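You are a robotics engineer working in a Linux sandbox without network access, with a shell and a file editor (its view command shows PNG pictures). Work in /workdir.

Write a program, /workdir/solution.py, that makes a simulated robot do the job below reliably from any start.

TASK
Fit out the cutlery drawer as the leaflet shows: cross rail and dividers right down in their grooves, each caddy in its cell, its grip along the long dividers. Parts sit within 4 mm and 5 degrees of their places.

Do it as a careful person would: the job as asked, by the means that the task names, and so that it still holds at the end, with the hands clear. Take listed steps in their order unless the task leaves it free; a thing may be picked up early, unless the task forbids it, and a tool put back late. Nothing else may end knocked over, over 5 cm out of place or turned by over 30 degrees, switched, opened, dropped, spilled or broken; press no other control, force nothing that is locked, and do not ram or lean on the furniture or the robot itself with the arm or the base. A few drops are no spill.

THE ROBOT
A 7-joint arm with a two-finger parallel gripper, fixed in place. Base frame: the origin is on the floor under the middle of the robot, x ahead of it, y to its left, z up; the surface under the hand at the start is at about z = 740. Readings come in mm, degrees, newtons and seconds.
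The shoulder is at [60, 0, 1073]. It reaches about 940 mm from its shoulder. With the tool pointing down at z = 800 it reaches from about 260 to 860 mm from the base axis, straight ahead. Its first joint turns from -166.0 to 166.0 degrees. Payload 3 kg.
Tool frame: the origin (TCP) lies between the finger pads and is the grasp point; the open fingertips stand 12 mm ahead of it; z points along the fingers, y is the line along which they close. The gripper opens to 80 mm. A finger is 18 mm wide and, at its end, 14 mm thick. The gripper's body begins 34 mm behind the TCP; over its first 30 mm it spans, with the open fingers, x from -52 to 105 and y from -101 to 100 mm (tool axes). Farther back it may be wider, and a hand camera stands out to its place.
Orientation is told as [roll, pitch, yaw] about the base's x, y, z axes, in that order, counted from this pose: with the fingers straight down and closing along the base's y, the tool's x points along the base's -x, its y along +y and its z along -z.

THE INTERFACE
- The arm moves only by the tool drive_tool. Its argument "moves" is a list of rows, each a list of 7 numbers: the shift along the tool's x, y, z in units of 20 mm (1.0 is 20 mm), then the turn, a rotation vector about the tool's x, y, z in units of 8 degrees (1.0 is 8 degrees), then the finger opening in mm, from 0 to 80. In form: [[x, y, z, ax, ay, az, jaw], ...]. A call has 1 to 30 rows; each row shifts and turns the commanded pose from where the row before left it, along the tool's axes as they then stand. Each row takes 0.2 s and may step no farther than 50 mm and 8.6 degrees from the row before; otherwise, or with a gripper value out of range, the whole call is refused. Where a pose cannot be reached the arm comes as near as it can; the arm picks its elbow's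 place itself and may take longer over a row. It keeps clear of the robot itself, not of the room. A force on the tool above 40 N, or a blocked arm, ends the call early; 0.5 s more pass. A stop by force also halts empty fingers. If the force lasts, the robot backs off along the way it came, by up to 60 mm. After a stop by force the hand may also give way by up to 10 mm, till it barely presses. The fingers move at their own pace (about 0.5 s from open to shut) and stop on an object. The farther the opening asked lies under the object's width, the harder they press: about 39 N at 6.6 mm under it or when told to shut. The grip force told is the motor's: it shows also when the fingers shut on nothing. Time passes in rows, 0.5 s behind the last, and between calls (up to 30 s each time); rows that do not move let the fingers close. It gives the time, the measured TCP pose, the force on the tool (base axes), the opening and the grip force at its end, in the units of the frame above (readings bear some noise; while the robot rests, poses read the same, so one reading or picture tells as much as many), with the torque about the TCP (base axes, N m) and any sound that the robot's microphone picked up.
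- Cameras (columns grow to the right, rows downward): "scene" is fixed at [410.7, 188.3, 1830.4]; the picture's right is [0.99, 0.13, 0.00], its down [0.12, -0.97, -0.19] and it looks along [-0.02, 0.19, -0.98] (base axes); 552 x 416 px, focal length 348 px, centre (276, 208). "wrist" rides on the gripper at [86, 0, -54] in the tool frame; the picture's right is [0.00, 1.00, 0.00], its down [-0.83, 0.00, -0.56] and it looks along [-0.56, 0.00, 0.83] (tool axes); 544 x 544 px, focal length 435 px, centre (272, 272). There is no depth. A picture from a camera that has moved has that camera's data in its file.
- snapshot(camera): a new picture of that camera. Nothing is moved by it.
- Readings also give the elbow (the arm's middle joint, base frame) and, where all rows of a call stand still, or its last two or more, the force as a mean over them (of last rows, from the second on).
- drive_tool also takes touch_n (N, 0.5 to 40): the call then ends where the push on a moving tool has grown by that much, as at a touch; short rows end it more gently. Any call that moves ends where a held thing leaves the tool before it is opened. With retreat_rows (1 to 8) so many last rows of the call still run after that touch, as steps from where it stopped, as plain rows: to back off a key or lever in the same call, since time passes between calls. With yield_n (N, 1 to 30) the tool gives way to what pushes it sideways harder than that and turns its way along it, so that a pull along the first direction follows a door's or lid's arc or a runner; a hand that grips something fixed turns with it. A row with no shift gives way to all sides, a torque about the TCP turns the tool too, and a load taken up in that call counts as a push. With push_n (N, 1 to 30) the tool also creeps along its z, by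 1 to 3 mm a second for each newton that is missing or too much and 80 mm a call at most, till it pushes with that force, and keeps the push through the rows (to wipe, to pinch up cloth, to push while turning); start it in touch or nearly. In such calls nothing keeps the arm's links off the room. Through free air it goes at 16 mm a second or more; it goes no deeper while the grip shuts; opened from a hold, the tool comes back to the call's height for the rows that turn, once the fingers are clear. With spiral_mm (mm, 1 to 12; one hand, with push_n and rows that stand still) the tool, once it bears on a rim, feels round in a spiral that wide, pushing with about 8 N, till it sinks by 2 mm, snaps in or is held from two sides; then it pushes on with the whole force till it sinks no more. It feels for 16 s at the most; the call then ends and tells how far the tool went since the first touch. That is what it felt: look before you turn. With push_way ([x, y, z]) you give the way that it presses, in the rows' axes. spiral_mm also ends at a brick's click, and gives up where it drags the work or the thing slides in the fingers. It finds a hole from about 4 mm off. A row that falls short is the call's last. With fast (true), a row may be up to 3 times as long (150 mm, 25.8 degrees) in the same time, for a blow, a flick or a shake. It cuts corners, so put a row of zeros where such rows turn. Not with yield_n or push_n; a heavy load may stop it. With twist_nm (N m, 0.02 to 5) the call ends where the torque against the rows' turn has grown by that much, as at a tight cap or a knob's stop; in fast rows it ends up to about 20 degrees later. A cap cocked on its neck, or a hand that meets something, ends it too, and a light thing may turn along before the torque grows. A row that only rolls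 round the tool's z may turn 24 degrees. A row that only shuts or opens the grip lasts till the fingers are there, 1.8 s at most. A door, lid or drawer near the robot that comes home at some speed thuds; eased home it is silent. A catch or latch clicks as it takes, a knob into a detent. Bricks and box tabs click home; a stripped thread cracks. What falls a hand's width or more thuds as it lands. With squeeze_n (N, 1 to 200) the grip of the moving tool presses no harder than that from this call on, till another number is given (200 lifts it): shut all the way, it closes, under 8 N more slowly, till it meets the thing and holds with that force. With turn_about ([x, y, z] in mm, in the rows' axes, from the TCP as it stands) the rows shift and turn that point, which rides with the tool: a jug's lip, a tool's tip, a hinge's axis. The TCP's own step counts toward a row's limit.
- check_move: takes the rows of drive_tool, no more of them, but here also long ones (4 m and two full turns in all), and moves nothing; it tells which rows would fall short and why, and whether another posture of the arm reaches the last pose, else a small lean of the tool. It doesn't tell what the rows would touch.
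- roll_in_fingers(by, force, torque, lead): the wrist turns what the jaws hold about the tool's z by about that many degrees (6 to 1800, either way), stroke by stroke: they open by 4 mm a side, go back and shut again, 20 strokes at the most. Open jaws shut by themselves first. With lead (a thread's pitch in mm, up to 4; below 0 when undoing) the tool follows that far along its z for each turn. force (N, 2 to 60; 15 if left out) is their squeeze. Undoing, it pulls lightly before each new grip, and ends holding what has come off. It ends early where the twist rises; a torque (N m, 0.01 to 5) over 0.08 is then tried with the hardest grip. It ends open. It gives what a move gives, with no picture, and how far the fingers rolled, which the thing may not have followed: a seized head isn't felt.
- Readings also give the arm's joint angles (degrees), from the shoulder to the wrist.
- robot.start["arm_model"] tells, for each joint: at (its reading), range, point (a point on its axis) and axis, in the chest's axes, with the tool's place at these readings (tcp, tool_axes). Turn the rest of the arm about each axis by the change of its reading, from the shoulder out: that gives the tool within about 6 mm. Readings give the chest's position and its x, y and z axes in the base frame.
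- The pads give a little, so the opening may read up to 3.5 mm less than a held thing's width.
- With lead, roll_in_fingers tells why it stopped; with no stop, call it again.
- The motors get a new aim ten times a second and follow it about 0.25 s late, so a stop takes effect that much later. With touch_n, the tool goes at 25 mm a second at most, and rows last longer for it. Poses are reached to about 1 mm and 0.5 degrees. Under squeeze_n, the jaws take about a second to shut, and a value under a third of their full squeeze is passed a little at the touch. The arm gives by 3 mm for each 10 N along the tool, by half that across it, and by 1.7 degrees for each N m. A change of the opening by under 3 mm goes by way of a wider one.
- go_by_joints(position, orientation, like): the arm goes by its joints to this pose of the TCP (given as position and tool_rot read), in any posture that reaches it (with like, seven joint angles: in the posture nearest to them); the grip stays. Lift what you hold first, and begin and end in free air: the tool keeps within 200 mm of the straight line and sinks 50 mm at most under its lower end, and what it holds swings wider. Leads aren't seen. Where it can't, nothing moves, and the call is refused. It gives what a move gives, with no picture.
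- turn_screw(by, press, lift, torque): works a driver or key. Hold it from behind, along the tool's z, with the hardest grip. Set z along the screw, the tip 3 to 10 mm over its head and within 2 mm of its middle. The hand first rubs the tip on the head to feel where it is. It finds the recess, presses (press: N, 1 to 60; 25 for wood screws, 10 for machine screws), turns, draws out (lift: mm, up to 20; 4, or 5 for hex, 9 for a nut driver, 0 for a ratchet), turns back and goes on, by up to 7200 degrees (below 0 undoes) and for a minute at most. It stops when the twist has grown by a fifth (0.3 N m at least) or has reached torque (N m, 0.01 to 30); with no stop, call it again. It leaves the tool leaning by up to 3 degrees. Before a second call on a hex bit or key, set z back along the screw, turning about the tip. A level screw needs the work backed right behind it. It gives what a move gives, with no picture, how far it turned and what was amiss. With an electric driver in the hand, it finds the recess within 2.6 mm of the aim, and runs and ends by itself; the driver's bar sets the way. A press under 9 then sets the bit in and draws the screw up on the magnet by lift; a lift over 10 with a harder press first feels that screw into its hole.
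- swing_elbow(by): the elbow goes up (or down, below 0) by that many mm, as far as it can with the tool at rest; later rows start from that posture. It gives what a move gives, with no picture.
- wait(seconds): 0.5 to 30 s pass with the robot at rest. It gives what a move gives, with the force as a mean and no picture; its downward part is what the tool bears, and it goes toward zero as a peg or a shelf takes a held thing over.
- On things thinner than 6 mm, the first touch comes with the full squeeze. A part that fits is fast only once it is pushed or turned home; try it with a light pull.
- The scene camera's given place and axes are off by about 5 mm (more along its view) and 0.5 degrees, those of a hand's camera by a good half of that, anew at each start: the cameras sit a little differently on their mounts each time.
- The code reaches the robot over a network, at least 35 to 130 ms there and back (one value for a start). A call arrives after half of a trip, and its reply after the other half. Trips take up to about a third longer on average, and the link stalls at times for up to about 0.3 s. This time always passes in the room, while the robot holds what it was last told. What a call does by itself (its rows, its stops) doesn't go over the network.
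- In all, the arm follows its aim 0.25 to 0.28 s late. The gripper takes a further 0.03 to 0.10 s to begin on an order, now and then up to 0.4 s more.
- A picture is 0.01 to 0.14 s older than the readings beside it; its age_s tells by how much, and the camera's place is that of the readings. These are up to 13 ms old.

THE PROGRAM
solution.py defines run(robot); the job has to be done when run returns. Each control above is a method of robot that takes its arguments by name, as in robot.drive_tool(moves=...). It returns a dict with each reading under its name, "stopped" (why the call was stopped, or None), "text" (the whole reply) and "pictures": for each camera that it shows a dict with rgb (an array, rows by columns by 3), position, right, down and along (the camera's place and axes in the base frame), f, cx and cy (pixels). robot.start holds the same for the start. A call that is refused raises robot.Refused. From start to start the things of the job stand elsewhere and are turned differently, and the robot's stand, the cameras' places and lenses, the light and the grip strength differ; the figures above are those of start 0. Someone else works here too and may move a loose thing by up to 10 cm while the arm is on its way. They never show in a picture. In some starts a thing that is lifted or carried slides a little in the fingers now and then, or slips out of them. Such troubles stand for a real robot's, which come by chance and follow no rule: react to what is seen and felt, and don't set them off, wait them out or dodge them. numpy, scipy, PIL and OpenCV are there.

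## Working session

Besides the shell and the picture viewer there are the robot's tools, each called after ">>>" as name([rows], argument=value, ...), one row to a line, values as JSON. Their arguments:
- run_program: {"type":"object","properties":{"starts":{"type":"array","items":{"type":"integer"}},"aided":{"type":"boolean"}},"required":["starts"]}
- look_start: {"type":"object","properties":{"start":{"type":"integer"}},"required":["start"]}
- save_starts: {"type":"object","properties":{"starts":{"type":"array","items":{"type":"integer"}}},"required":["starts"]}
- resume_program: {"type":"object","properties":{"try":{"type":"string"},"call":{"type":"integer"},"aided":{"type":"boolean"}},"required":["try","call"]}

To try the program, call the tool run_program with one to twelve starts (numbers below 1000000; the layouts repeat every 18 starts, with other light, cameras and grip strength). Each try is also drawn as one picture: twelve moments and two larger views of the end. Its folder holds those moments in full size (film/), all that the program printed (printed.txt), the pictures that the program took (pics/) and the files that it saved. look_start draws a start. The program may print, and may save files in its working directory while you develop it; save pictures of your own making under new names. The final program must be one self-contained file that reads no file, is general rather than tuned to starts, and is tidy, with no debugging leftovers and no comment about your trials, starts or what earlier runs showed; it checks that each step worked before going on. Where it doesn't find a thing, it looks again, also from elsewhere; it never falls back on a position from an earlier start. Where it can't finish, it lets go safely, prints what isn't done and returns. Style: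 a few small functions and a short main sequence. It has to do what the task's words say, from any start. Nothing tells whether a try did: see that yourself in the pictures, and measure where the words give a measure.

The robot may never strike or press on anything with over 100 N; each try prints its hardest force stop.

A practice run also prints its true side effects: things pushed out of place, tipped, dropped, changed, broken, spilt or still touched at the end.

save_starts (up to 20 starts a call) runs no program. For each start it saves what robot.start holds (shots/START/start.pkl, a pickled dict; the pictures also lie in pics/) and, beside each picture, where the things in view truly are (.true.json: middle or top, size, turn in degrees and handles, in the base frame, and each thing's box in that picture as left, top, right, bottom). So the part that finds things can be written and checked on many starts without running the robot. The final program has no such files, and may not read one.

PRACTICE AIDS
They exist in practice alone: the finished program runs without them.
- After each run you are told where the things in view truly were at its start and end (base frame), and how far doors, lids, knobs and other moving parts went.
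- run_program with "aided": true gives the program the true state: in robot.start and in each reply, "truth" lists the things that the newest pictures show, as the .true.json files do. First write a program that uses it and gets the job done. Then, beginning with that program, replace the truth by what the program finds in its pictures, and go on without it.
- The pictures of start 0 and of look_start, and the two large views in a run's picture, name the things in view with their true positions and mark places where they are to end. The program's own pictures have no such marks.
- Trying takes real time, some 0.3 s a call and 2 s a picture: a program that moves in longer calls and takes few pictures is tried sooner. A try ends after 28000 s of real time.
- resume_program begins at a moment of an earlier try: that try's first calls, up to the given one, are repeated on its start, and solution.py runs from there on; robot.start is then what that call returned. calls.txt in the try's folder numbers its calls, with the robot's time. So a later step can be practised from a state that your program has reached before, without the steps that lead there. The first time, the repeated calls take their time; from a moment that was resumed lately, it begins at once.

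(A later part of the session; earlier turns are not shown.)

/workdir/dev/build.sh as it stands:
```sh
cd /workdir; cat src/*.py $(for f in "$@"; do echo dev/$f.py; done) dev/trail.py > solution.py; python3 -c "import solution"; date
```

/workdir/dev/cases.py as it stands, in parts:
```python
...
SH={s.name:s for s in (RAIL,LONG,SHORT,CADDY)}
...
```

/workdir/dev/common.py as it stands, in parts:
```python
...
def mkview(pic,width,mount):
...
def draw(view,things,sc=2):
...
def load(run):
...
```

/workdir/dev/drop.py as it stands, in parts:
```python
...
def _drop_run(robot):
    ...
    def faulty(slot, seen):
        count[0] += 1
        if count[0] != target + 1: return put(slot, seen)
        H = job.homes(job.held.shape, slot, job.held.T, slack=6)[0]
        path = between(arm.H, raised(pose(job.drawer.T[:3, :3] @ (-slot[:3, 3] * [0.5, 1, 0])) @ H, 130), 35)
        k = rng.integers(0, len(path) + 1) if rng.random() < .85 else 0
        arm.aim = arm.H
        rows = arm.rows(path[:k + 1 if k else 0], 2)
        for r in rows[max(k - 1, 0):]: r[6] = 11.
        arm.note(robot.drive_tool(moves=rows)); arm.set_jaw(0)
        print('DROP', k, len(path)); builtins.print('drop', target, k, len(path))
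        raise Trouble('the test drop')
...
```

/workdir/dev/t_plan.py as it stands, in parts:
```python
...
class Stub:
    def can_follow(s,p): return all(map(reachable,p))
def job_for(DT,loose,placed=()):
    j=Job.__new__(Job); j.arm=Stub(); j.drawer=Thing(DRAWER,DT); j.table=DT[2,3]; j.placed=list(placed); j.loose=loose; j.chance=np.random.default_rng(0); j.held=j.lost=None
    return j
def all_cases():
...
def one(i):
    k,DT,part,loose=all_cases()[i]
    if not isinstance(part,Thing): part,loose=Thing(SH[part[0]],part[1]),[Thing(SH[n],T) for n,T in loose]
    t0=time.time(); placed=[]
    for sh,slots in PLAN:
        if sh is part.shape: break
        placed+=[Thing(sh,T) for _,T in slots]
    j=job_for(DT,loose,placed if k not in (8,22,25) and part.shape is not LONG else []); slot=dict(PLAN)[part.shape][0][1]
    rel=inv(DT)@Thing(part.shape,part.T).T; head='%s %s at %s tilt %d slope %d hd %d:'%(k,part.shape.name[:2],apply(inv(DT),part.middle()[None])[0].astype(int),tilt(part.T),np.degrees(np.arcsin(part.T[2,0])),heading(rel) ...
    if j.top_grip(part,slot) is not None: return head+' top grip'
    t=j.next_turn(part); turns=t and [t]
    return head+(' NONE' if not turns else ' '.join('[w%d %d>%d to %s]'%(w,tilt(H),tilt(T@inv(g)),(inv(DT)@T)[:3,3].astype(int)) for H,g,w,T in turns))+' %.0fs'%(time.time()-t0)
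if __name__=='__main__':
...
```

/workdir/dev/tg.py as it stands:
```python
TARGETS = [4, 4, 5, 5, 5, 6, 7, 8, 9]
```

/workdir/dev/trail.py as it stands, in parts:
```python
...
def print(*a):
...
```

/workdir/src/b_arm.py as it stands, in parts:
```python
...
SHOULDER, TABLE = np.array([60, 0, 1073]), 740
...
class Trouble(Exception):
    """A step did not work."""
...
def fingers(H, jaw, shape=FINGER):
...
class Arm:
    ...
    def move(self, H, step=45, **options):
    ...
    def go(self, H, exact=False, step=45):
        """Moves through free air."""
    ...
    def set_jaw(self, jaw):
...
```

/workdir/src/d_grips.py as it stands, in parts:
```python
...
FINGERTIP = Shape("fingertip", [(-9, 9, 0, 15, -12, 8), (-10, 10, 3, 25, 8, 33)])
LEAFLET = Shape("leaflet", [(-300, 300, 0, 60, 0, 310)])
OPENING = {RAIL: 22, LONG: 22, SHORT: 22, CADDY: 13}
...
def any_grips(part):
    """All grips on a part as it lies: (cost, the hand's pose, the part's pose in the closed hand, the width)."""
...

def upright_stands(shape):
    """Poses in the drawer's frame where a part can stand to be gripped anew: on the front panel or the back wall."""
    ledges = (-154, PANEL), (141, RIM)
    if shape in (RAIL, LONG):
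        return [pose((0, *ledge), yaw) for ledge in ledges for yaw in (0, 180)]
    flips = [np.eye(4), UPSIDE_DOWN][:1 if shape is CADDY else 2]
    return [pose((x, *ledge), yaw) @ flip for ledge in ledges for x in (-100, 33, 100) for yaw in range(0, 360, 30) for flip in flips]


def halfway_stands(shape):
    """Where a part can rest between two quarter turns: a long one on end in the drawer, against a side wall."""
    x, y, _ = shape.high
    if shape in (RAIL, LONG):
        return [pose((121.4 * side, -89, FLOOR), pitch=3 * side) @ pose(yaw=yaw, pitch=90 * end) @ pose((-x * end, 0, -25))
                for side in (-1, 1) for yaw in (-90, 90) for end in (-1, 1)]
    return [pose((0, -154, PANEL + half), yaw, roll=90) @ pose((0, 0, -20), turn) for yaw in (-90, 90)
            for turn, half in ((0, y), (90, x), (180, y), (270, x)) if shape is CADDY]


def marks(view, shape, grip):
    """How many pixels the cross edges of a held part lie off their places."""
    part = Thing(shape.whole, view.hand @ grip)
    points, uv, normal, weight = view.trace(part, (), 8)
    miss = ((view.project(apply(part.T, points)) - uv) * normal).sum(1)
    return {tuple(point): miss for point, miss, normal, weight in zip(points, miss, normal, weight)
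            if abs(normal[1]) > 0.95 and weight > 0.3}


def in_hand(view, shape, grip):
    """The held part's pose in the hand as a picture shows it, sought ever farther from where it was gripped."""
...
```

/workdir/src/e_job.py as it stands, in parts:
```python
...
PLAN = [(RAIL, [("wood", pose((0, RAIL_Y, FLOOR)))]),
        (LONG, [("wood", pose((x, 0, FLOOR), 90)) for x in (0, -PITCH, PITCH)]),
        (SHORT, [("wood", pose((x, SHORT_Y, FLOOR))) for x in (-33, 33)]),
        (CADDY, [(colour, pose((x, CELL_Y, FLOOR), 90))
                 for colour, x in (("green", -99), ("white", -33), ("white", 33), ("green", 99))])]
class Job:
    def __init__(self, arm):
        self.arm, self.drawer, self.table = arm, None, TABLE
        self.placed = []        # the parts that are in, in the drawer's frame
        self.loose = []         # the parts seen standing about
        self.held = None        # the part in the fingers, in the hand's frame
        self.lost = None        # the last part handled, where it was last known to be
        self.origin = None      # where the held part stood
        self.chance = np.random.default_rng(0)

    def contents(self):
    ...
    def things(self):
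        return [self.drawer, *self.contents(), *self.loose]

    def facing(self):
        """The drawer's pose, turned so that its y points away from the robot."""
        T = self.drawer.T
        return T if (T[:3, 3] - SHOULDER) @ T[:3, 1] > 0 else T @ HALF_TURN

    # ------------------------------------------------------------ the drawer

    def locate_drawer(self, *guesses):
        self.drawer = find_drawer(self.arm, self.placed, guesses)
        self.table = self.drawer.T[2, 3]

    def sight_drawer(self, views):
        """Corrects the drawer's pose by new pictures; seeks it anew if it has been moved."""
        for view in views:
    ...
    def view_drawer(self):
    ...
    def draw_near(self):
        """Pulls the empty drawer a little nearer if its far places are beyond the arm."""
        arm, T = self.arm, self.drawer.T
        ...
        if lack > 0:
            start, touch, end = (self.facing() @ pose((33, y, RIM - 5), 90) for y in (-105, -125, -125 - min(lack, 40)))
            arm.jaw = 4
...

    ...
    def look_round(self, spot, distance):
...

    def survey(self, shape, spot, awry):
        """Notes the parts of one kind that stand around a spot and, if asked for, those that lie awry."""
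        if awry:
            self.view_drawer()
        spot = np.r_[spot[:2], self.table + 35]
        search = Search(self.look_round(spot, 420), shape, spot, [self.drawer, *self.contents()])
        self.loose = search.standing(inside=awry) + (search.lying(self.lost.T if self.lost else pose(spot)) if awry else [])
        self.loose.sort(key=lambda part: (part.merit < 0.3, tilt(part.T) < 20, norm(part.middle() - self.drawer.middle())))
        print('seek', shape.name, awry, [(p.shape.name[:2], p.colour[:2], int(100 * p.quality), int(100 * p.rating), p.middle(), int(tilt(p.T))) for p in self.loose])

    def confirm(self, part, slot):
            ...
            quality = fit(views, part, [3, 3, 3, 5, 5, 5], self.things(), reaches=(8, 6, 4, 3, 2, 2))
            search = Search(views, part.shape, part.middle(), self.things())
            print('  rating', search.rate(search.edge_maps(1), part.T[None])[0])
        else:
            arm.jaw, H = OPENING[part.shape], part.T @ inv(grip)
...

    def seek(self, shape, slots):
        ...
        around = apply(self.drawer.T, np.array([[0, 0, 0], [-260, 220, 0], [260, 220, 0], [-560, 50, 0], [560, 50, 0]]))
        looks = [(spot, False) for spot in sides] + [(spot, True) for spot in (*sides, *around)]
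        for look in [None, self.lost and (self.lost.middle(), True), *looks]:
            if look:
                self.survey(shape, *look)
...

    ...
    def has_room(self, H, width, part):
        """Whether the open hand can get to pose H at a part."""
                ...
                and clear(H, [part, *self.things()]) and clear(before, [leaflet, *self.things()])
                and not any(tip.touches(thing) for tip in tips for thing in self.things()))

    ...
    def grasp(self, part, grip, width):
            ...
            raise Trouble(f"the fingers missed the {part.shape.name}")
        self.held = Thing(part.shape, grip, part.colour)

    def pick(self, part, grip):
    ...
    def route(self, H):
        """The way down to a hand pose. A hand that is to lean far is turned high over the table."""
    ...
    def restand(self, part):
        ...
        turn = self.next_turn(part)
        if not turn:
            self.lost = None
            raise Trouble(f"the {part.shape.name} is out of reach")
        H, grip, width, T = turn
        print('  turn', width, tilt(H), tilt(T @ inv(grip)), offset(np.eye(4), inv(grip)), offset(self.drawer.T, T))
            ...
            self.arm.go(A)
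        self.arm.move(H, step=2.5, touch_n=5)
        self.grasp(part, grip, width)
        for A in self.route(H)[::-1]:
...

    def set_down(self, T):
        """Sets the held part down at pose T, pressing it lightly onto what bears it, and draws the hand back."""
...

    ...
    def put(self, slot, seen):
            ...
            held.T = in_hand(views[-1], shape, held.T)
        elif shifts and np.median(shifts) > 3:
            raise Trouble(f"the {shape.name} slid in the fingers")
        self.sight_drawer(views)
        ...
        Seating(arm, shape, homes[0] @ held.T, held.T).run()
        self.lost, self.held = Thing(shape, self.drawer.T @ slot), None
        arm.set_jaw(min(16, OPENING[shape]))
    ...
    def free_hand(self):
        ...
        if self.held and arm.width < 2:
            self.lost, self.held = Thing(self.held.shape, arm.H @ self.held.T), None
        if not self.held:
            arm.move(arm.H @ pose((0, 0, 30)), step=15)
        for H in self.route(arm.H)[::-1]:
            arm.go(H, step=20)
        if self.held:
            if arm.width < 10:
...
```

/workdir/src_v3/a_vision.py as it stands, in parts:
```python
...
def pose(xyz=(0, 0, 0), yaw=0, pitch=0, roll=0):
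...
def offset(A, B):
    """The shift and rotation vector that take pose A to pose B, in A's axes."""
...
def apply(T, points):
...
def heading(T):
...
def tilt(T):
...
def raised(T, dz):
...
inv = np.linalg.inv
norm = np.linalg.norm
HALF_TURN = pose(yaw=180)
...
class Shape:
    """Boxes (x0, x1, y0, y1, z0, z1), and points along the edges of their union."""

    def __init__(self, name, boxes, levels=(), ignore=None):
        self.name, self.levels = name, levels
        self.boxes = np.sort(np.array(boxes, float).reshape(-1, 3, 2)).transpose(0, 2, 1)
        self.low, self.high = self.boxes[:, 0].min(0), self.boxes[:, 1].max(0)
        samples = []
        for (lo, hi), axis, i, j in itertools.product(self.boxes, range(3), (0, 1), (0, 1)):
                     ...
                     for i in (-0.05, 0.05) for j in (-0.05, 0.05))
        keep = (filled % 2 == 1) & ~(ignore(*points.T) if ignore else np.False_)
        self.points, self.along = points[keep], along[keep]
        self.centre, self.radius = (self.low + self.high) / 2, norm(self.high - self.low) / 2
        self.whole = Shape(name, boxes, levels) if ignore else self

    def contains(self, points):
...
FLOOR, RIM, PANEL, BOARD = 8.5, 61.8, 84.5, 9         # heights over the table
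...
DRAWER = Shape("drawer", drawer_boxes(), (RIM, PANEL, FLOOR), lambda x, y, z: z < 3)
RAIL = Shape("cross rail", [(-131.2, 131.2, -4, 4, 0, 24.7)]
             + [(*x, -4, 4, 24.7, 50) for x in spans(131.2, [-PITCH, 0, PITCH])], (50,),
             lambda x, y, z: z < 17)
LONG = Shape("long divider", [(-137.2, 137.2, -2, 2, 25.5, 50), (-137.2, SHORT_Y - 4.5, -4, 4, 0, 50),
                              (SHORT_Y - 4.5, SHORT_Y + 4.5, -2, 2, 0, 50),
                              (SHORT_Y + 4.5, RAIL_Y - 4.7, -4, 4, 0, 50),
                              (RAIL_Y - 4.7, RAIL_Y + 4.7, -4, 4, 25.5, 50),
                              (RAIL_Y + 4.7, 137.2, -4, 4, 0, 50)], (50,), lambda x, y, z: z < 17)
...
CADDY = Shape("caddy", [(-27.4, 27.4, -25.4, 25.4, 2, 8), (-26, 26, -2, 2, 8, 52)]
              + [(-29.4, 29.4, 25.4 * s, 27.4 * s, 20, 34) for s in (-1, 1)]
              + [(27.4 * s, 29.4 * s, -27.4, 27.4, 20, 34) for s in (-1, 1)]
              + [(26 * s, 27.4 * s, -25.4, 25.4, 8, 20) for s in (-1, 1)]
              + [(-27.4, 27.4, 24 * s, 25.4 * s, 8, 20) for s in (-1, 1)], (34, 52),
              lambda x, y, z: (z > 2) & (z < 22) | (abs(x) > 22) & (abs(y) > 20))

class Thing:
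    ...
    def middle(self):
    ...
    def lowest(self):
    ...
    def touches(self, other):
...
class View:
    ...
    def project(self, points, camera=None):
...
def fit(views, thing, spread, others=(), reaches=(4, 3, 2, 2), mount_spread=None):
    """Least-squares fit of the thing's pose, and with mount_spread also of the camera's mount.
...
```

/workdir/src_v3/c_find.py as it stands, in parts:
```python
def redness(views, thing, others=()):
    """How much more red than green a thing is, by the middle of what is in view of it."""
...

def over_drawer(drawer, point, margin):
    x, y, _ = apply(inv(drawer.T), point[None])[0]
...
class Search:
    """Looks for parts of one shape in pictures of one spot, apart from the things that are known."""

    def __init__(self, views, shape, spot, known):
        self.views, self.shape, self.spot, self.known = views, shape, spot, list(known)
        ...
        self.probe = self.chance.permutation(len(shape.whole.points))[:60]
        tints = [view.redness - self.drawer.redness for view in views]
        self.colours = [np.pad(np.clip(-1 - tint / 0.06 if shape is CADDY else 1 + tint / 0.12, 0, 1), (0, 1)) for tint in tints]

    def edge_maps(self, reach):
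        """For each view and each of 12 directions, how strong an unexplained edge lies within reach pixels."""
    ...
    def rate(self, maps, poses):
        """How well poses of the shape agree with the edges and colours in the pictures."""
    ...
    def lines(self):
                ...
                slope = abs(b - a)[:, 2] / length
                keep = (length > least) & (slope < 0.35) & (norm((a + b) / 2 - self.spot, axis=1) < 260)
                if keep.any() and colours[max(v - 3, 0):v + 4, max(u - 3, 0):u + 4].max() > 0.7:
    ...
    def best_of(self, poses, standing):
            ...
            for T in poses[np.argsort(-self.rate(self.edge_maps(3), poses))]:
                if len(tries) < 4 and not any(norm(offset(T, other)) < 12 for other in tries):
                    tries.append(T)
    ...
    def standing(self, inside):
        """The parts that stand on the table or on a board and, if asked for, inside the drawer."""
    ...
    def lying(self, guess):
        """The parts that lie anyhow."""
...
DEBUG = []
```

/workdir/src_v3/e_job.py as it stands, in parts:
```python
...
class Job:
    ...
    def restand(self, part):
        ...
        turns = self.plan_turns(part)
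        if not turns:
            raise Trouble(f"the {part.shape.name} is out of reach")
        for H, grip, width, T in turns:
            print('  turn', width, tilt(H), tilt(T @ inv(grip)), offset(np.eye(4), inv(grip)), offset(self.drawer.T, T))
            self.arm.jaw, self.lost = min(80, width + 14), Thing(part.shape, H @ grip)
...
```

```bash
cd /workdir; cat > dev/t_c13.py <<'EOF'
exec(open('dev/common.py').read())
def setup(run,idx,nplaced,order=None):
    L=load(run); V=lambda i: mkview(L[i][1],L[i][2],L[-1][3])
    d=[t for l in L[idx[0]-2:idx[-1]+1] for t in l[4] if t['name']=='cutlery drawer box'][-1]
    drawer=Thing(DRAWER,pose((*d['centre'][:2],740),d['yaw'])@pose((0,25,0)))
    views=[V(i) for i in idx]; slots=[(sh,T) for sh,ss in PLAN for _,T in ss]
    fit([V(i) for i in (idx[0]-2,idx[0]-1)],drawer,[5,5,2,0,0,2],reaches=(12,8,5,3,2,2)); drawer.redness=redness([V(i) for i in range(1,6)],drawer)
    return L,views,drawer,[Thing(sh,drawer.T@T) for sh,T in slots[:nplaced]]
if __name__=='__main__':
    L,views,drawer,inside=setup('028_start13',(73,74,75),9)
    print([t for t in L[74][4] if 'green' in t['name']])
    S=Search(views,CADDY,np.array([380,467,775.]),[drawer,*inside]); t0=time.time()
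    lines=S.lines(); print(len(lines),[(((a+b)/2).astype(int),int(norm(a-b))) for a,b in lines[:12]])
    print(S.lying(pose((380,467,880))),time.time()-t0)
    for parts in DEBUG: print([(p.middle().astype(int),int(tilt(p.T)),round(p.quality,2),round(p.rating,2),p.colour) for p in parts])
    p=max(DEBUG[0],key=lambda p:p.merit); p=Thing(p.shape.whole,p.T)
    Image.fromarray(np.hstack([draw(v,[p],3)[slice(*np.int32(v.project(p.middle()[None])[0,1]*3+np.array([-200,200]))),slice(*np.int32(v.project(p.middle()[None])[0,0]*3+np.array([-200,200])))] for v in views])).save('/tmp/a.png')
EOF
python3 dev/t_c13.py
```

```text
[{'name': 'green caddy', 'centre': [303.0, 613.0, 774.0], 'size': [55.0, 59.0, 52.0], 'yaw': -45.0, 'tilt': 0, 'foot_top_z': [748.0, 800.0]}, {'name': 'green caddy', 'centre': [380.0, 467.0, 825.0], 'size': [55.0, 59.0, 52.0], 'yaw': 155.0, 'tilt': 87, 'foot_top_z': [796.0, 854.0]}]
90 [(array([158, 339, 789]), 93), (array([171, 339, 801]), 96), (array([527, 600, 739]), 300), (array([518, 600, 749]), 302), (array([165, 333, 791]), 115), (array([160, 332, 759]), 87), (array([579, 562, 762]), 89), (array([156, 338, 761]), 117), (array([156, 333, 769]), 125), (array([165, 322, 767]), 62), (array([460, 675, 767]), 92), (array([479, 642, 743]), 423)]
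[] 8.413172960281372
[(array([583, 542, 787]), 55, np.float32(0.38), np.float32(0.3), 'white'), (array([583, 547, 784]), 55, np.float32(0.39), np.float32(0.34), 'white'), (array([576, 549, 786]), 54, np.float32(0.41), np.float32(0.31), 'white'), (array([571, 569, 779]), 145, np.float32(0.44), np.float32(0.28), 'white')]Traceback (most recent call last):
  File "/workdir/dev/t_c13.py", line 17, in <module>
    Image.fromarray(np.hstack([draw(v,[p],3)[slice(*np.int32(v.project(p.middle()[None])[0,1]*3+np.array([-200,200]))),slice(*np.int32(v.project(p.middle()[None])[0,0]*3+np.array([-200,200])))] for v in views])).save('/tmp/a.png')
                    ~~~~~~~~~^^^^^^^^^^^^^^^^^^^^^^^^^^^^^^^^^^^^^^^^^^^^^^^^^^^^^^^^^^^^^^^^^^^^^^^^^^^^^^^^^^^^^^^^^^^^^^^^^^^^^^^^^^^^^^^^^^^^^^^^^^^^^^^^^^^^^^^^^^^^^^^^^^^^^^^^^^^^^^^^^^^^^^^^^^^^^^^^^^^^^
    return _nx.concatenate(arrs, 1, dtype=dtype, casting=casting)
           ~~~~~~~~~~~~~~~^^^^^^^^^^^^^^^^^^^^^^^^^^^^^^^^^^^^^^^
ValueError: all the input array dimensions except for the concatenation axis must match exactly, but along dimension 0, the array at index 0 has size 400 and the array at index 1 has size 306
```

View /tmp/a.png

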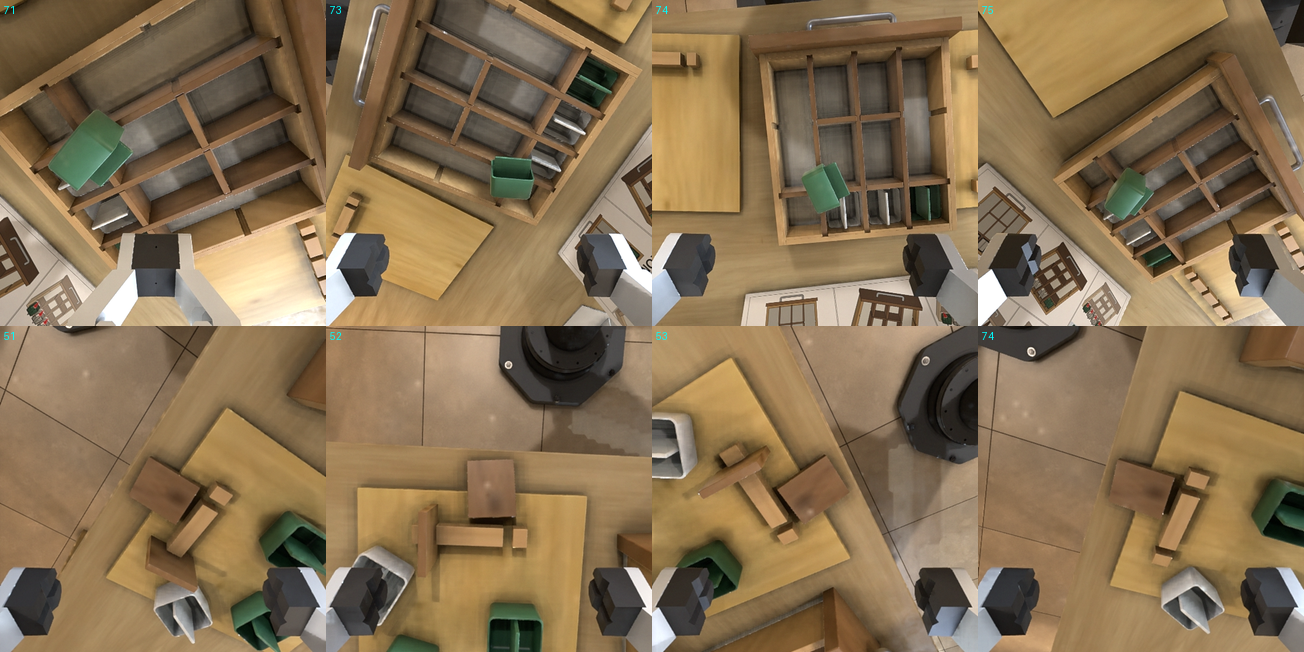

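```bash
cd /workdir; python3 - <<'EOF'
def sub(f,a,b):
    s=open(f).read(); assert s.count(a)==1,(f,a,s.count(a)); open(f,'w').write(s.replace(a,b))
c='src/c_find.py'
sub(c,'''    """Looks for parts of one shape in pictures of one spot, apart from the things that are known."""

    def __init__(self, views, shape, spot, known):''','''    """Looks for parts of one shape and of the given colours in pictures of one spot, apart from the known things."""

    def __init__(self, views, shape, colours, spot, known):''')
sub(c,'''        tints = [view.redness - self.drawer.redness for view in views]
        self.colours = [np.pad(np.clip(-1 - tint / 0.06 if shape is CADDY else 1 + tint / 0.12, 0, 1), (0, 1)) for tint in tints]
''','''        self.colours = [np.pad(sum(np.interp(view.redness - self.drawer.redness, *TINTS[colour]) for colour in colours), (0, 1))
                        for view in views]
''')
sub(c,'''def over_drawer(''','''# How surely a redness, counted from the drawer's, is of each colour.
TINTS = {"wood": ([-0.12, 0], [0, 1]), "white": ([-0.45, -0.35, -0.12, -0.06], [0, 1, 1, 0]), "green": ([-0.45, -0.35], [1, 0])}


def over_drawer(''')
sub(c,"keep = (length > least) & (slope < 0.35)","keep = (length > least) & (length < 2 * self.shape.radius) & (slope < 0.35)")
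EOF
cat > /tmp/t.py <<'EOF'
exec(open('dev/t_c13.py').read().split("if __name__")[0])
def crop(v,p):
    im=np.pad(draw(v,[Thing(p.shape.whole,p.T)],3),((200,200),(200,200),(0,0)));u,w=np.int32(v.project(p.middle()[None])[0].clip(0,543)*3)
    return im[w:w+400,u:u+400]
L,views,drawer,inside=setup('028_start13',(73,74,75),9)
S=Search(views,CADDY,['green'],np.array([380,467,775.]),[drawer,*inside]); t0=time.time()
lines=S.lines(); print(len(lines),[(((a+b)/2).astype(int),int(norm(a-b))) for a,b in lines[:8]])
print(S.lying(pose((380,467,880))),time.time()-t0)
for parts in DEBUG: print([(p.middle().astype(int),int(tilt(p.T)),int(100*p.quality),int(100*p.rating),p.colour) for p in parts])
p=max(DEBUG[0],key=lambda p:p.merit)
Image.fromarray(np.hstack([crop(v,p) for v in views])).save('/tmp/a.png')
EOF
python3 /tmp/t.py
```

```text
38 [(array([356, 476, 829]), 48), (array([358, 477, 825]), 48), (array([358, 476, 827]), 48), (array([371, 464, 853]), 37), (array([372, 467, 851]), 49), (array([373, 470, 851]), 50), (array([288, 604, 819]), 33), (array([390, 433, 823]), 29)]
[] 5.485811471939087
[(array([381, 468, 825]), 160, 45, 27, 'green'), (array([382, 467, 826]), 159, 44, 27, 'green'), (array([386, 464, 845]), 111, 43, 23, 'green'), (array([388, 463, 829]), 39, 40, 22, 'green')]
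```

View /tmp/a.png

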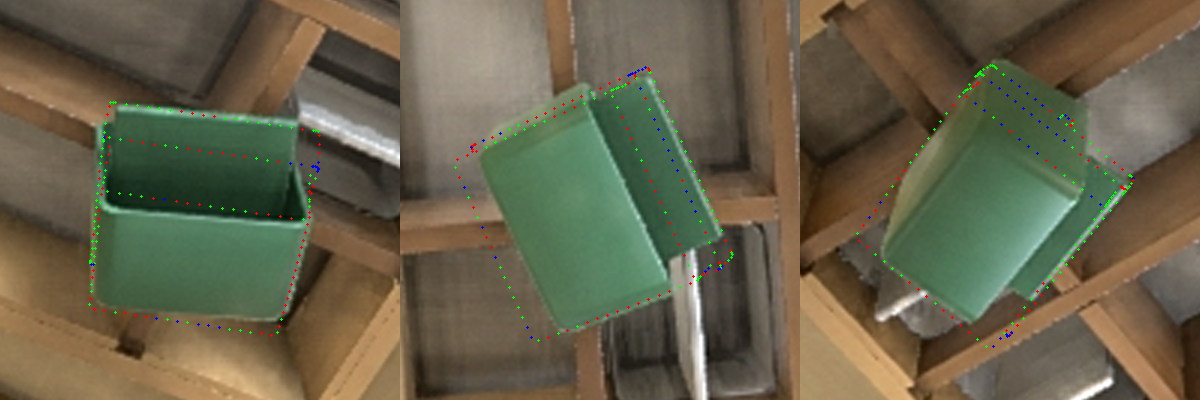

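```bash
cd /workdir; python3 - <<'EOF'
def sub(f,a,b):
    s=open(f).read(); assert s.count(a)==1,(f,a,s.count(a)); open(f,'w').write(s.replace(a,b))
v='src/a_vision.py'; c='src/c_find.py'
sub(v,'''    """Boxes (x0, x1, y0, y1, z0, z1), and points along the edges of their union."""

    def __init__(self, name, boxes, levels=(), ignore=None):''','''    """Boxes (x0, x1, y0, y1, z0, z1), and points along the edges of their union.

    Levels are the heights of its tops, ignore tells the edges that don't show
    while it stands, and seams are heights where the real thing is smooth.
    """

    def __init__(self, name, boxes, levels=(), ignore=None, seams=()):''')
sub(v,"keep = (filled % 2 == 1) & ~(ignore","keep = (filled % 2 == 1) & ~np.isin(points[:, 2], seams) & ~(ignore")
sub(v,"Shape(name, boxes, levels) if ignore","Shape(name, boxes, levels, seams=seams) if ignore")
sub(v,"(abs(x) > 22) & (abs(y) > 20))","(abs(x) > 22) & (abs(y) > 20), seams=(8, 20))")
sub(c,"if len(tries) < 4 and not any","if len(tries) < (4 if standing or self.shape.radius > 50 else 12) and not any")
EOF
python3 /tmp/t.py
```

```text
38 [(array([356, 476, 829]), 48), (array([358, 477, 825]), 48), (array([358, 476, 827]), 48), (array([374, 469, 849]), 51), (array([371, 464, 853]), 37), (array([372, 467, 851]), 49), (array([288, 604, 819]), 33), (array([310, 593, 797]), 40)]
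[<__main__.Thing object at 0x7f098bdc81a0>] 12.064802885055542
[(array([379, 466, 825]), 89, 63, 37, 'green'), (array([379, 466, 825]), 89, 65, 35, 'green'), (array([379, 466, 825]), 89, 64, 35, 'green'), (array([379, 466, 825]), 89, 63, 37, 'green'), (array([381, 466, 826]), 14, 41, 28, 'green'), (array([397, 462, 819]), 94, 56, 19, 'green'), (array([381, 465, 830]), 17, 45, 27, 'green'), (array([389, 473, 784]), 32, 34, 20, 'green'), (array([381, 465, 828]), 17, 41, 25, 'green'), (array([422, 453, 756]), 99, 42, 13, 'white'), (array([303, 612, 778]), 11, 61, 7, 'green'), (array([298, 614, 794]), 85, 49, 10, 'green')]
[(array([303, 612, 778]), 11, 61, 7, 'green'), (array([298, 614, 794]), 85, 49, 10, 'green'), (array([422, 457, 750]), 94, 57, 9, 'white'), (array([297, 615, 770]), 68, 71, 7, 'green'), (array([437, 470, 756]), 164, 63, 12, 'white'), (array([304, 610, 773]), 135, 59, 6, 'green'), (array([298, 610, 785]), 64, 59, 16, 'green'), (array([295, 614, 786]), 20, 50, 8, 'green'), (array([302, 615, 767]), 5, 73, 7, 'green'), (array([302, 608, 786]), 76, 61, 8, 'green'), (array([299, 609, 793]), 2, 52, 6, 'green'), (array([298, 604, 784]), 77, 50, 7, 'green')]
```

View /tmp/a.png

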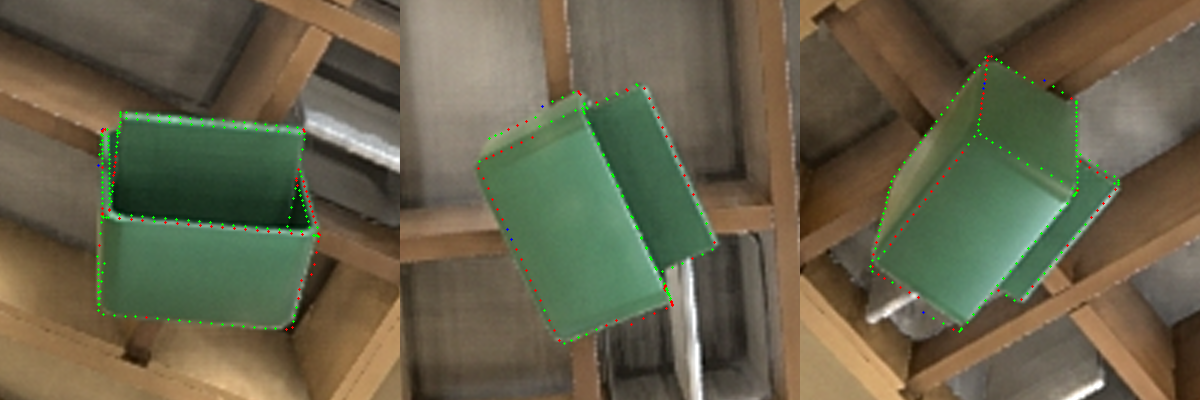

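```bash
cd /workdir; python3 - <<'EOF'
def sub(f,a,b):
    s=open(f).read(); assert s.count(a)==1,(f,a,s.count(a)); open(f,'w').write(s.replace(a,b))
c='src/c_find.py'; j='src/e_job.py'; g='src/d_grips.py'
sub(c,'''def over_drawer(''','''def facing(drawer):
    """The drawer's pose, turned so that its y points away from the robot and towards the leaflet."""
    return drawer.T if (drawer.T[:3, 3] - SHOULDER) @ drawer.T[:3, 1] > 0 else drawer.T @ HALF_TURN


def over_drawer(''')
sub(c,'''                keep = (length > least) & (length < 2 * self.shape.radius) & (slope < 0.35) & (norm((a + b) / 2 - self.spot, axis=1) < 260)
''','''                keep = (length > least) & (length < 2 * self.shape.radius) & (slope < 0.35)
                keep &= (norm((a + b) / 2 - self.spot, axis=1) < 260) & (apply(inv(facing(self.drawer)), a)[:, 1] < 260)
''')
s=open(j).read()
a=s.index('    def facing(self)'); b=s.index('    # ------------------------------------------------------------ the drawer')
s=s[:a]+s[b:]
s=s.replace('self.facing()','facing(self.drawer)')
open(j,'w').write(s)
sub(j,'''    def survey(self, shape, spot, awry):
        """Notes the parts of one kind that stand around a spot and, if asked for, those that lie awry."""
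        if awry:
            self.view_drawer()
        spot = np.r_[spot[:2], self.table + 35]
        search = Search(self.look_round(spot, 420), shape, spot, [self.drawer, *self.contents()])
        self.loose = search.standing(inside=awry) + (search.lying(self.lost.T if self.lost else pose(spot)) if awry else [])
''','''    def survey(self, shape, spot, awry):
        """Notes the parts of one kind that stand around a spot and, of the colours in awry, those that lie there."""
        if awry:
            self.view_drawer()
        spot, self.loose = np.r_[spot[:2], self.table + 35], []
        views, colours = self.look_round(spot, 420), ["green", "white"] if shape is CADDY else ["wood"]
        self.loose = Search(views, shape, colours, spot, self.things()).standing(inside=bool(awry))
        for colour in awry:
            self.loose += Search(views, shape, [colour], spot, self.things()).lying(self.lost.T if self.lost else pose(spot))
''')
sub(j,'''            search = Search(views, part.shape, part.middle(), self.things())
            print('  rating', search.rate(search.edge_maps(1), part.T[None])[0])
''','')
sub(j,'''        looks = [(spot, False) for spot in sides] + [(spot, True) for spot in (*sides, *around)]
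        for look in [None, self.lost and (self.lost.middle(), True), *looks]:
''','''        colours = sorted({slot.colour for slot in slots})
        looks = [(spot, []) for spot in sides] + [(spot, colours) for spot in (*sides, *around)]
        for look in [None, self.lost and (self.lost.middle(), [self.lost.colour]), *looks]:
''')
sub(j,"self.lost, self.held = Thing(shape, self.drawer.T @ slot), None","self.lost, self.held = Thing(shape, self.drawer.T @ slot, held.colour), None")
sub(j,"self.lost, self.held = Thing(self.held.shape, arm.H @ self.held.T), None","self.lost, self.held = Thing(self.held.shape, arm.H @ self.held.T, self.held.colour), None")
sub(j,'''        for H in self.route(arm.H)[::-1]:
            arm.go(H, step=20)
''','''        for H in filter(reachable, self.route(arm.H)[::-1]):
            arm.move(H, step=20)
''')
sub(j,'''        elif shifts and np.median(shifts) > 3:
''','''        elif shifts and np.median(shifts) > 3 and norm(offset(held.T, in_hand(views[-1], shape, held.T))[:3]) > 3:
''')
sub(j,'''        self.origin = None      # where the held part stood
''','''        self.origin = None      # where the held part stood
        self.bumps = []         # where fingers were stopped by something unseen
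''')
sub(j,"and not any(tip.touches(thing) for tip in tips for thing in self.things()))","and not any(tip.touches(thing) for tip in tips for thing in self.things() + self.bumps))")
sub(j,"        self.held = Thing(part.shape, grip, part.colour)\n","        self.held, self.bumps = Thing(part.shape, grip, part.colour), []\n")
sub(j,'''        self.arm.move(H, step=2.5, touch_n=5)
''','''        if not self.arm.move(H, step=2.5, touch_n=5) and norm(offset(H, self.arm.H)[:3]) > 4:
            self.bumps += fingers(self.arm.H, self.arm.jaw, BUMP)
''')
sub(j,'''        if not turn:
            self.lost = None
            raise Trouble(f"the {part.shape.name} is out of reach")
''','''        if not turn:
            return self.drag(part)
''')
sub(j,'''    def set_down(self, T):''','''    def can_drag(self, part, shift):
        """Whether a part can slide so far, staying on the table, to a place where it has a grip."""
        moved = Thing(part.shape, pose(shift) @ part.T)
        core = apply(part.T, part.shape.centre + 0.7 * (part.shape.whole.points - part.shape.centre))
        swept = np.vstack([core + share * shift for share in (0.3, 0.6, 1)])
        return (-170 < apply(inv(facing(self.drawer)), moved.middle()[None])[0, 1] < 200 - part.shape.radius
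                and not any(thing.shape.contains(apply(inv(thing.T), swept)).any() for thing in self.things() + self.bumps)
                and any(self.has_room(H, width, moved) for _, H, _, width in any_grips(moved)))

    def drag(self, part):
        """Slides a part that has no grip where it lies to a freer place, with the shut fingertips pressed on it."""
        arm, frame = self.arm, facing(self.drawer)
        ways = self.chance.permutation(range(0, 360, 45)) if part.shape.radius < 50 else (-90, -100, -80, 90)
        for way, length in itertools.product(ways, (60, 100)):
            shift = length * (frame @ pose(yaw=way))[:3, 0]
            for H in presses(part, heading(frame)) if self.can_drag(part, shift) else ():
                if all(self.has_room(pose(share * shift) @ H, -14, part) for share in (0, 0.5, 1)):
                    print('  drag', way, length, offset(frame, H))
                    arm.jaw = 0
                    arm.go(raised(H, 105))
                    arm.go(raised(H, 20), step=25)
                    arm.move(raised(H, -10), step=2, touch_n=4)
                    arm.move(pose(shift) @ arm.H, step=5, push_n=5)
                    print('  dragged', offset(frame, arm.H), arm.wrench.ravel(), arm.stopped)
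                    arm.go(raised(arm.H, 105), step=20)
                    return
        self.lost = None
        raise Trouble(f"the {part.shape.name} is out of reach")

    def set_down(self, T):''')
sub(g,'''LEAFLET =''','''BUMP = Shape("bump", [(-9, 9, 0, 15, -16, -8)])
LEAFLET =''')
sub(g,'''def upright_stands(''','''def presses(part, yaw):
    """Upright hand poses that rest the shut fingertips on top of a part, near its middle first."""
    half = part.shape.high - part.shape.centre
    heights = half / abs(part.T[2, :3]).clip(1e-3)
    for along, across, turn in itertools.product((0, 0.45, -0.45), (0, 0.5, -0.5), (90, -90, 0, 180)):
        spot = part.shape.centre + half * [along, 0, across] * (heights > heights.min())
        yield pose(apply(part.T, spot[None])[0] + [0, 0, heights.min() + 12], yaw + turn)


def upright_stands(''')
s=open(g).read()
a=s.index('def halfway_stands'); b=s.index('def marks(')
s=s[:a]+'''def halfway_stands(shape):
    """Where a part can rest between two turns: a long one on end against a side wall, another on its side on the panel."""
    x, y, _ = shape.high
    if shape in (RAIL, LONG):
        return [pose((121.4 * side, -89, FLOOR), pitch=3 * side) @ pose(yaw=yaw, pitch=90 * end) @ pose((-x * end, 0, -25))
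                for side in (-1, 1) for yaw in (-90, 90) for end in (-1, 1)]
    middle, sides = (20, (0, 90, 180, 270)) if shape is CADDY else (25, (0, 180))
    return [pose((0, -154, PANEL + (x if turn % 180 else y)), yaw, roll=90) @ pose((0, 0, -middle), turn)
            for yaw in (-90, 90, 0, 180) for turn in sides]


'''+s[b:]
open(g,'w').write(s)
sub('dev/t_plan.py',"j.held=j.lost=None","j.held=j.lost=None; j.bumps=[]")
sub('dev/t_plan.py',"    def can_follow(s,p)","    wrench=np.zeros(6); stopped=None\n    def go(s,H,**k): s.H=H\n    move=go\n    def can_follow(s,p)")
sub('dev/t_plan.py',"    return head+(' NONE'","    if not turns:\n        try: j.drag(part); return head+' DRAG %.0fs'%(time.time()-t0)\n        except Trouble: pass\n    return head+(' NONE'")
EOF
OMP_NUM_THREADS=1 timeout 560 python3 dev/t_plan.py 0 3 6 13 14 15
```

```text
0 cr at [-193  -14   13] tilt 90 slope 0 hd -82: DRAG 31s
12 lo at [-354  -52   28] tilt 90 slope 0 hd 88: DRAG 31s
21 lo at [-152   -3   24] tilt 0 slope 0 hd 88: DRAG 30s
25 sh at [ 85 -25  12] tilt 90 slope 0 hd 151:[w50 20>20 to [  25 -154   88]] 5s
019_start2 cr at [208  37  25] tilt 119 slope 0 hd -80: NONE 32s
019_start15 sh at [  94 -214    3] tilt 90 slope 0 hd 35: NONE 19s
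  drag -90 60 [-193.1  -14.4   29.4    0.     0.    90. ]
  dragged [-193.1  -74.4   19.4    0.     0.    90. ] [0. 0. 0. 0. 0. 0.] None
  drag -90 60 [-152.5   -3.2   61.8    0.     0.   180. ]
  dragged [-152.5  -63.2   51.8    0.     0.   180. ] [0. 0. 0. 0. 0. 0.] None
  drag -90 60 [-354.8  -52.7   44.2    0.     0.   180. ]
  dragged [-354.8 -112.7   34.2    0.     0.   180. ] [0. 0. 0. 0. 0. 0.] None
```

```bash
cd /workdir; cat > /tmp/t.py <<'EOF'
exec(open('dev/t_plan.py').read().split("if __name__")[0])
k,DT,part,loose=all_cases()[14]
part,loose=Thing(SH[part[0]],part[1]),[Thing(SH[n],T) for n,T in loose]
j=job_for(DT,loose); F=facing(j.drawer)
print(apply(inv(F),np.array([t.middle() for t in [part,*loose]])), offset(F,part.T), part.lowest())
for way in (-90,-100,-80):
  for l in (60,100):
    shift=l*(F@pose(yaw=way))[:3,0]; moved=Thing(part.shape,pose(shift)@part.T)
    core = apply(part.T, part.shape.centre + 0.7 * (part.shape.whole.points - part.shape.centre))
    swept = np.vstack([core + share * shift for share in (0.3, 0.6, 1)])
    print(way,l,[thing.shape.contains(apply(inv(thing.T), swept)).any() for thing in j.things()],any(j.has_room(H, width, moved) for _, H, _, width in any_grips(moved)),sum(all(j.has_room(pose(s*shift)@H,-14,part) for s in (0,.5,1)) for H in presses(part,heading(F))))
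EOF
python3 /tmp/t.py
```

```text
[[-208.7  -37.6   25. ]
 [-388.2  -50.5   34.1]
 [-289.5  -33.8   34.7]
 [-338.9  -42.2   34.5]] [-230.2  -41.3   37.3   83.6   99.    58. ] 748.9997162591701
-90 60 [np.False_, np.False_, np.False_, np.False_] False 27
-90 100 [np.False_, np.False_, np.False_, np.False_] False 27
-100 60 [np.False_, np.False_, np.False_, np.False_] False 27
-100 100 [np.False_, np.False_, np.False_, np.False_] False 27
-80 60 [np.False_, np.False_, np.False_, np.False_] False 27
-80 100 [np.False_, np.False_, np.False_, np.False_] False 27
```

```bash
cd /workdir; python3 - <<'EOF'
def sub(f,a,b):
    s=open(f).read(); assert s.count(a)==1,(f,a,s.count(a)); open(f,'w').write(s.replace(a,b))
j='src/e_job.py'
sub(j,'''        """Whether a part can slide so far, staying on the table, to a place where it has a grip."""''','''        """Whether a part can slide so far and stay on the table; a small one must then have a grip."""''')
sub(j,'''        return (-170 < apply(inv(facing(self.drawer)), moved.middle()[None])[0, 1] < 200 - part.shape.radius
''','''        before, after = apply(inv(facing(self.drawer)), np.array([part.middle(), moved.middle()]))[:, 1]
        return (min(-150, before - 1) < after < 200 - part.shape.radius
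''')
sub(j,"and any(self.has_room(H, width, moved) for _, H, _, width in any_grips(moved)))","and (part.shape.radius > 50 or any(self.has_room(H, width, moved) for _, H, _, width in any_grips(moved))))")
sub(j,"itertools.product(ways, (60, 100))","itertools.product(ways, (70, 110, 40))")
sub('dev/drop.py',"        k = rng.integers","""        if CORRIDOR:
            F = facing(job.drawer); T = inv(F) @ arm.H @ job.held.T
            T = F @ pose((rng.uniform(-185, -160), T[1, 3], 45), 0, rng.choice([-22, -22, 22])) @ pose(yaw=heading(T))
            A = T @ inv(job.held.T); arm.go(raised(A, 70)); arm.go(A, step=15); arm.set_jaw(20); arm.set_jaw(0)
            raise Trouble('the test drop')
        k = rng.integers""")
EOF
printf 'TARGETS = [0, 0, 1]\nCORRIDOR = True\n' > dev/tg.py; sh dev/build.sh drop tg
```

```text
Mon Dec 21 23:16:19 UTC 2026
```

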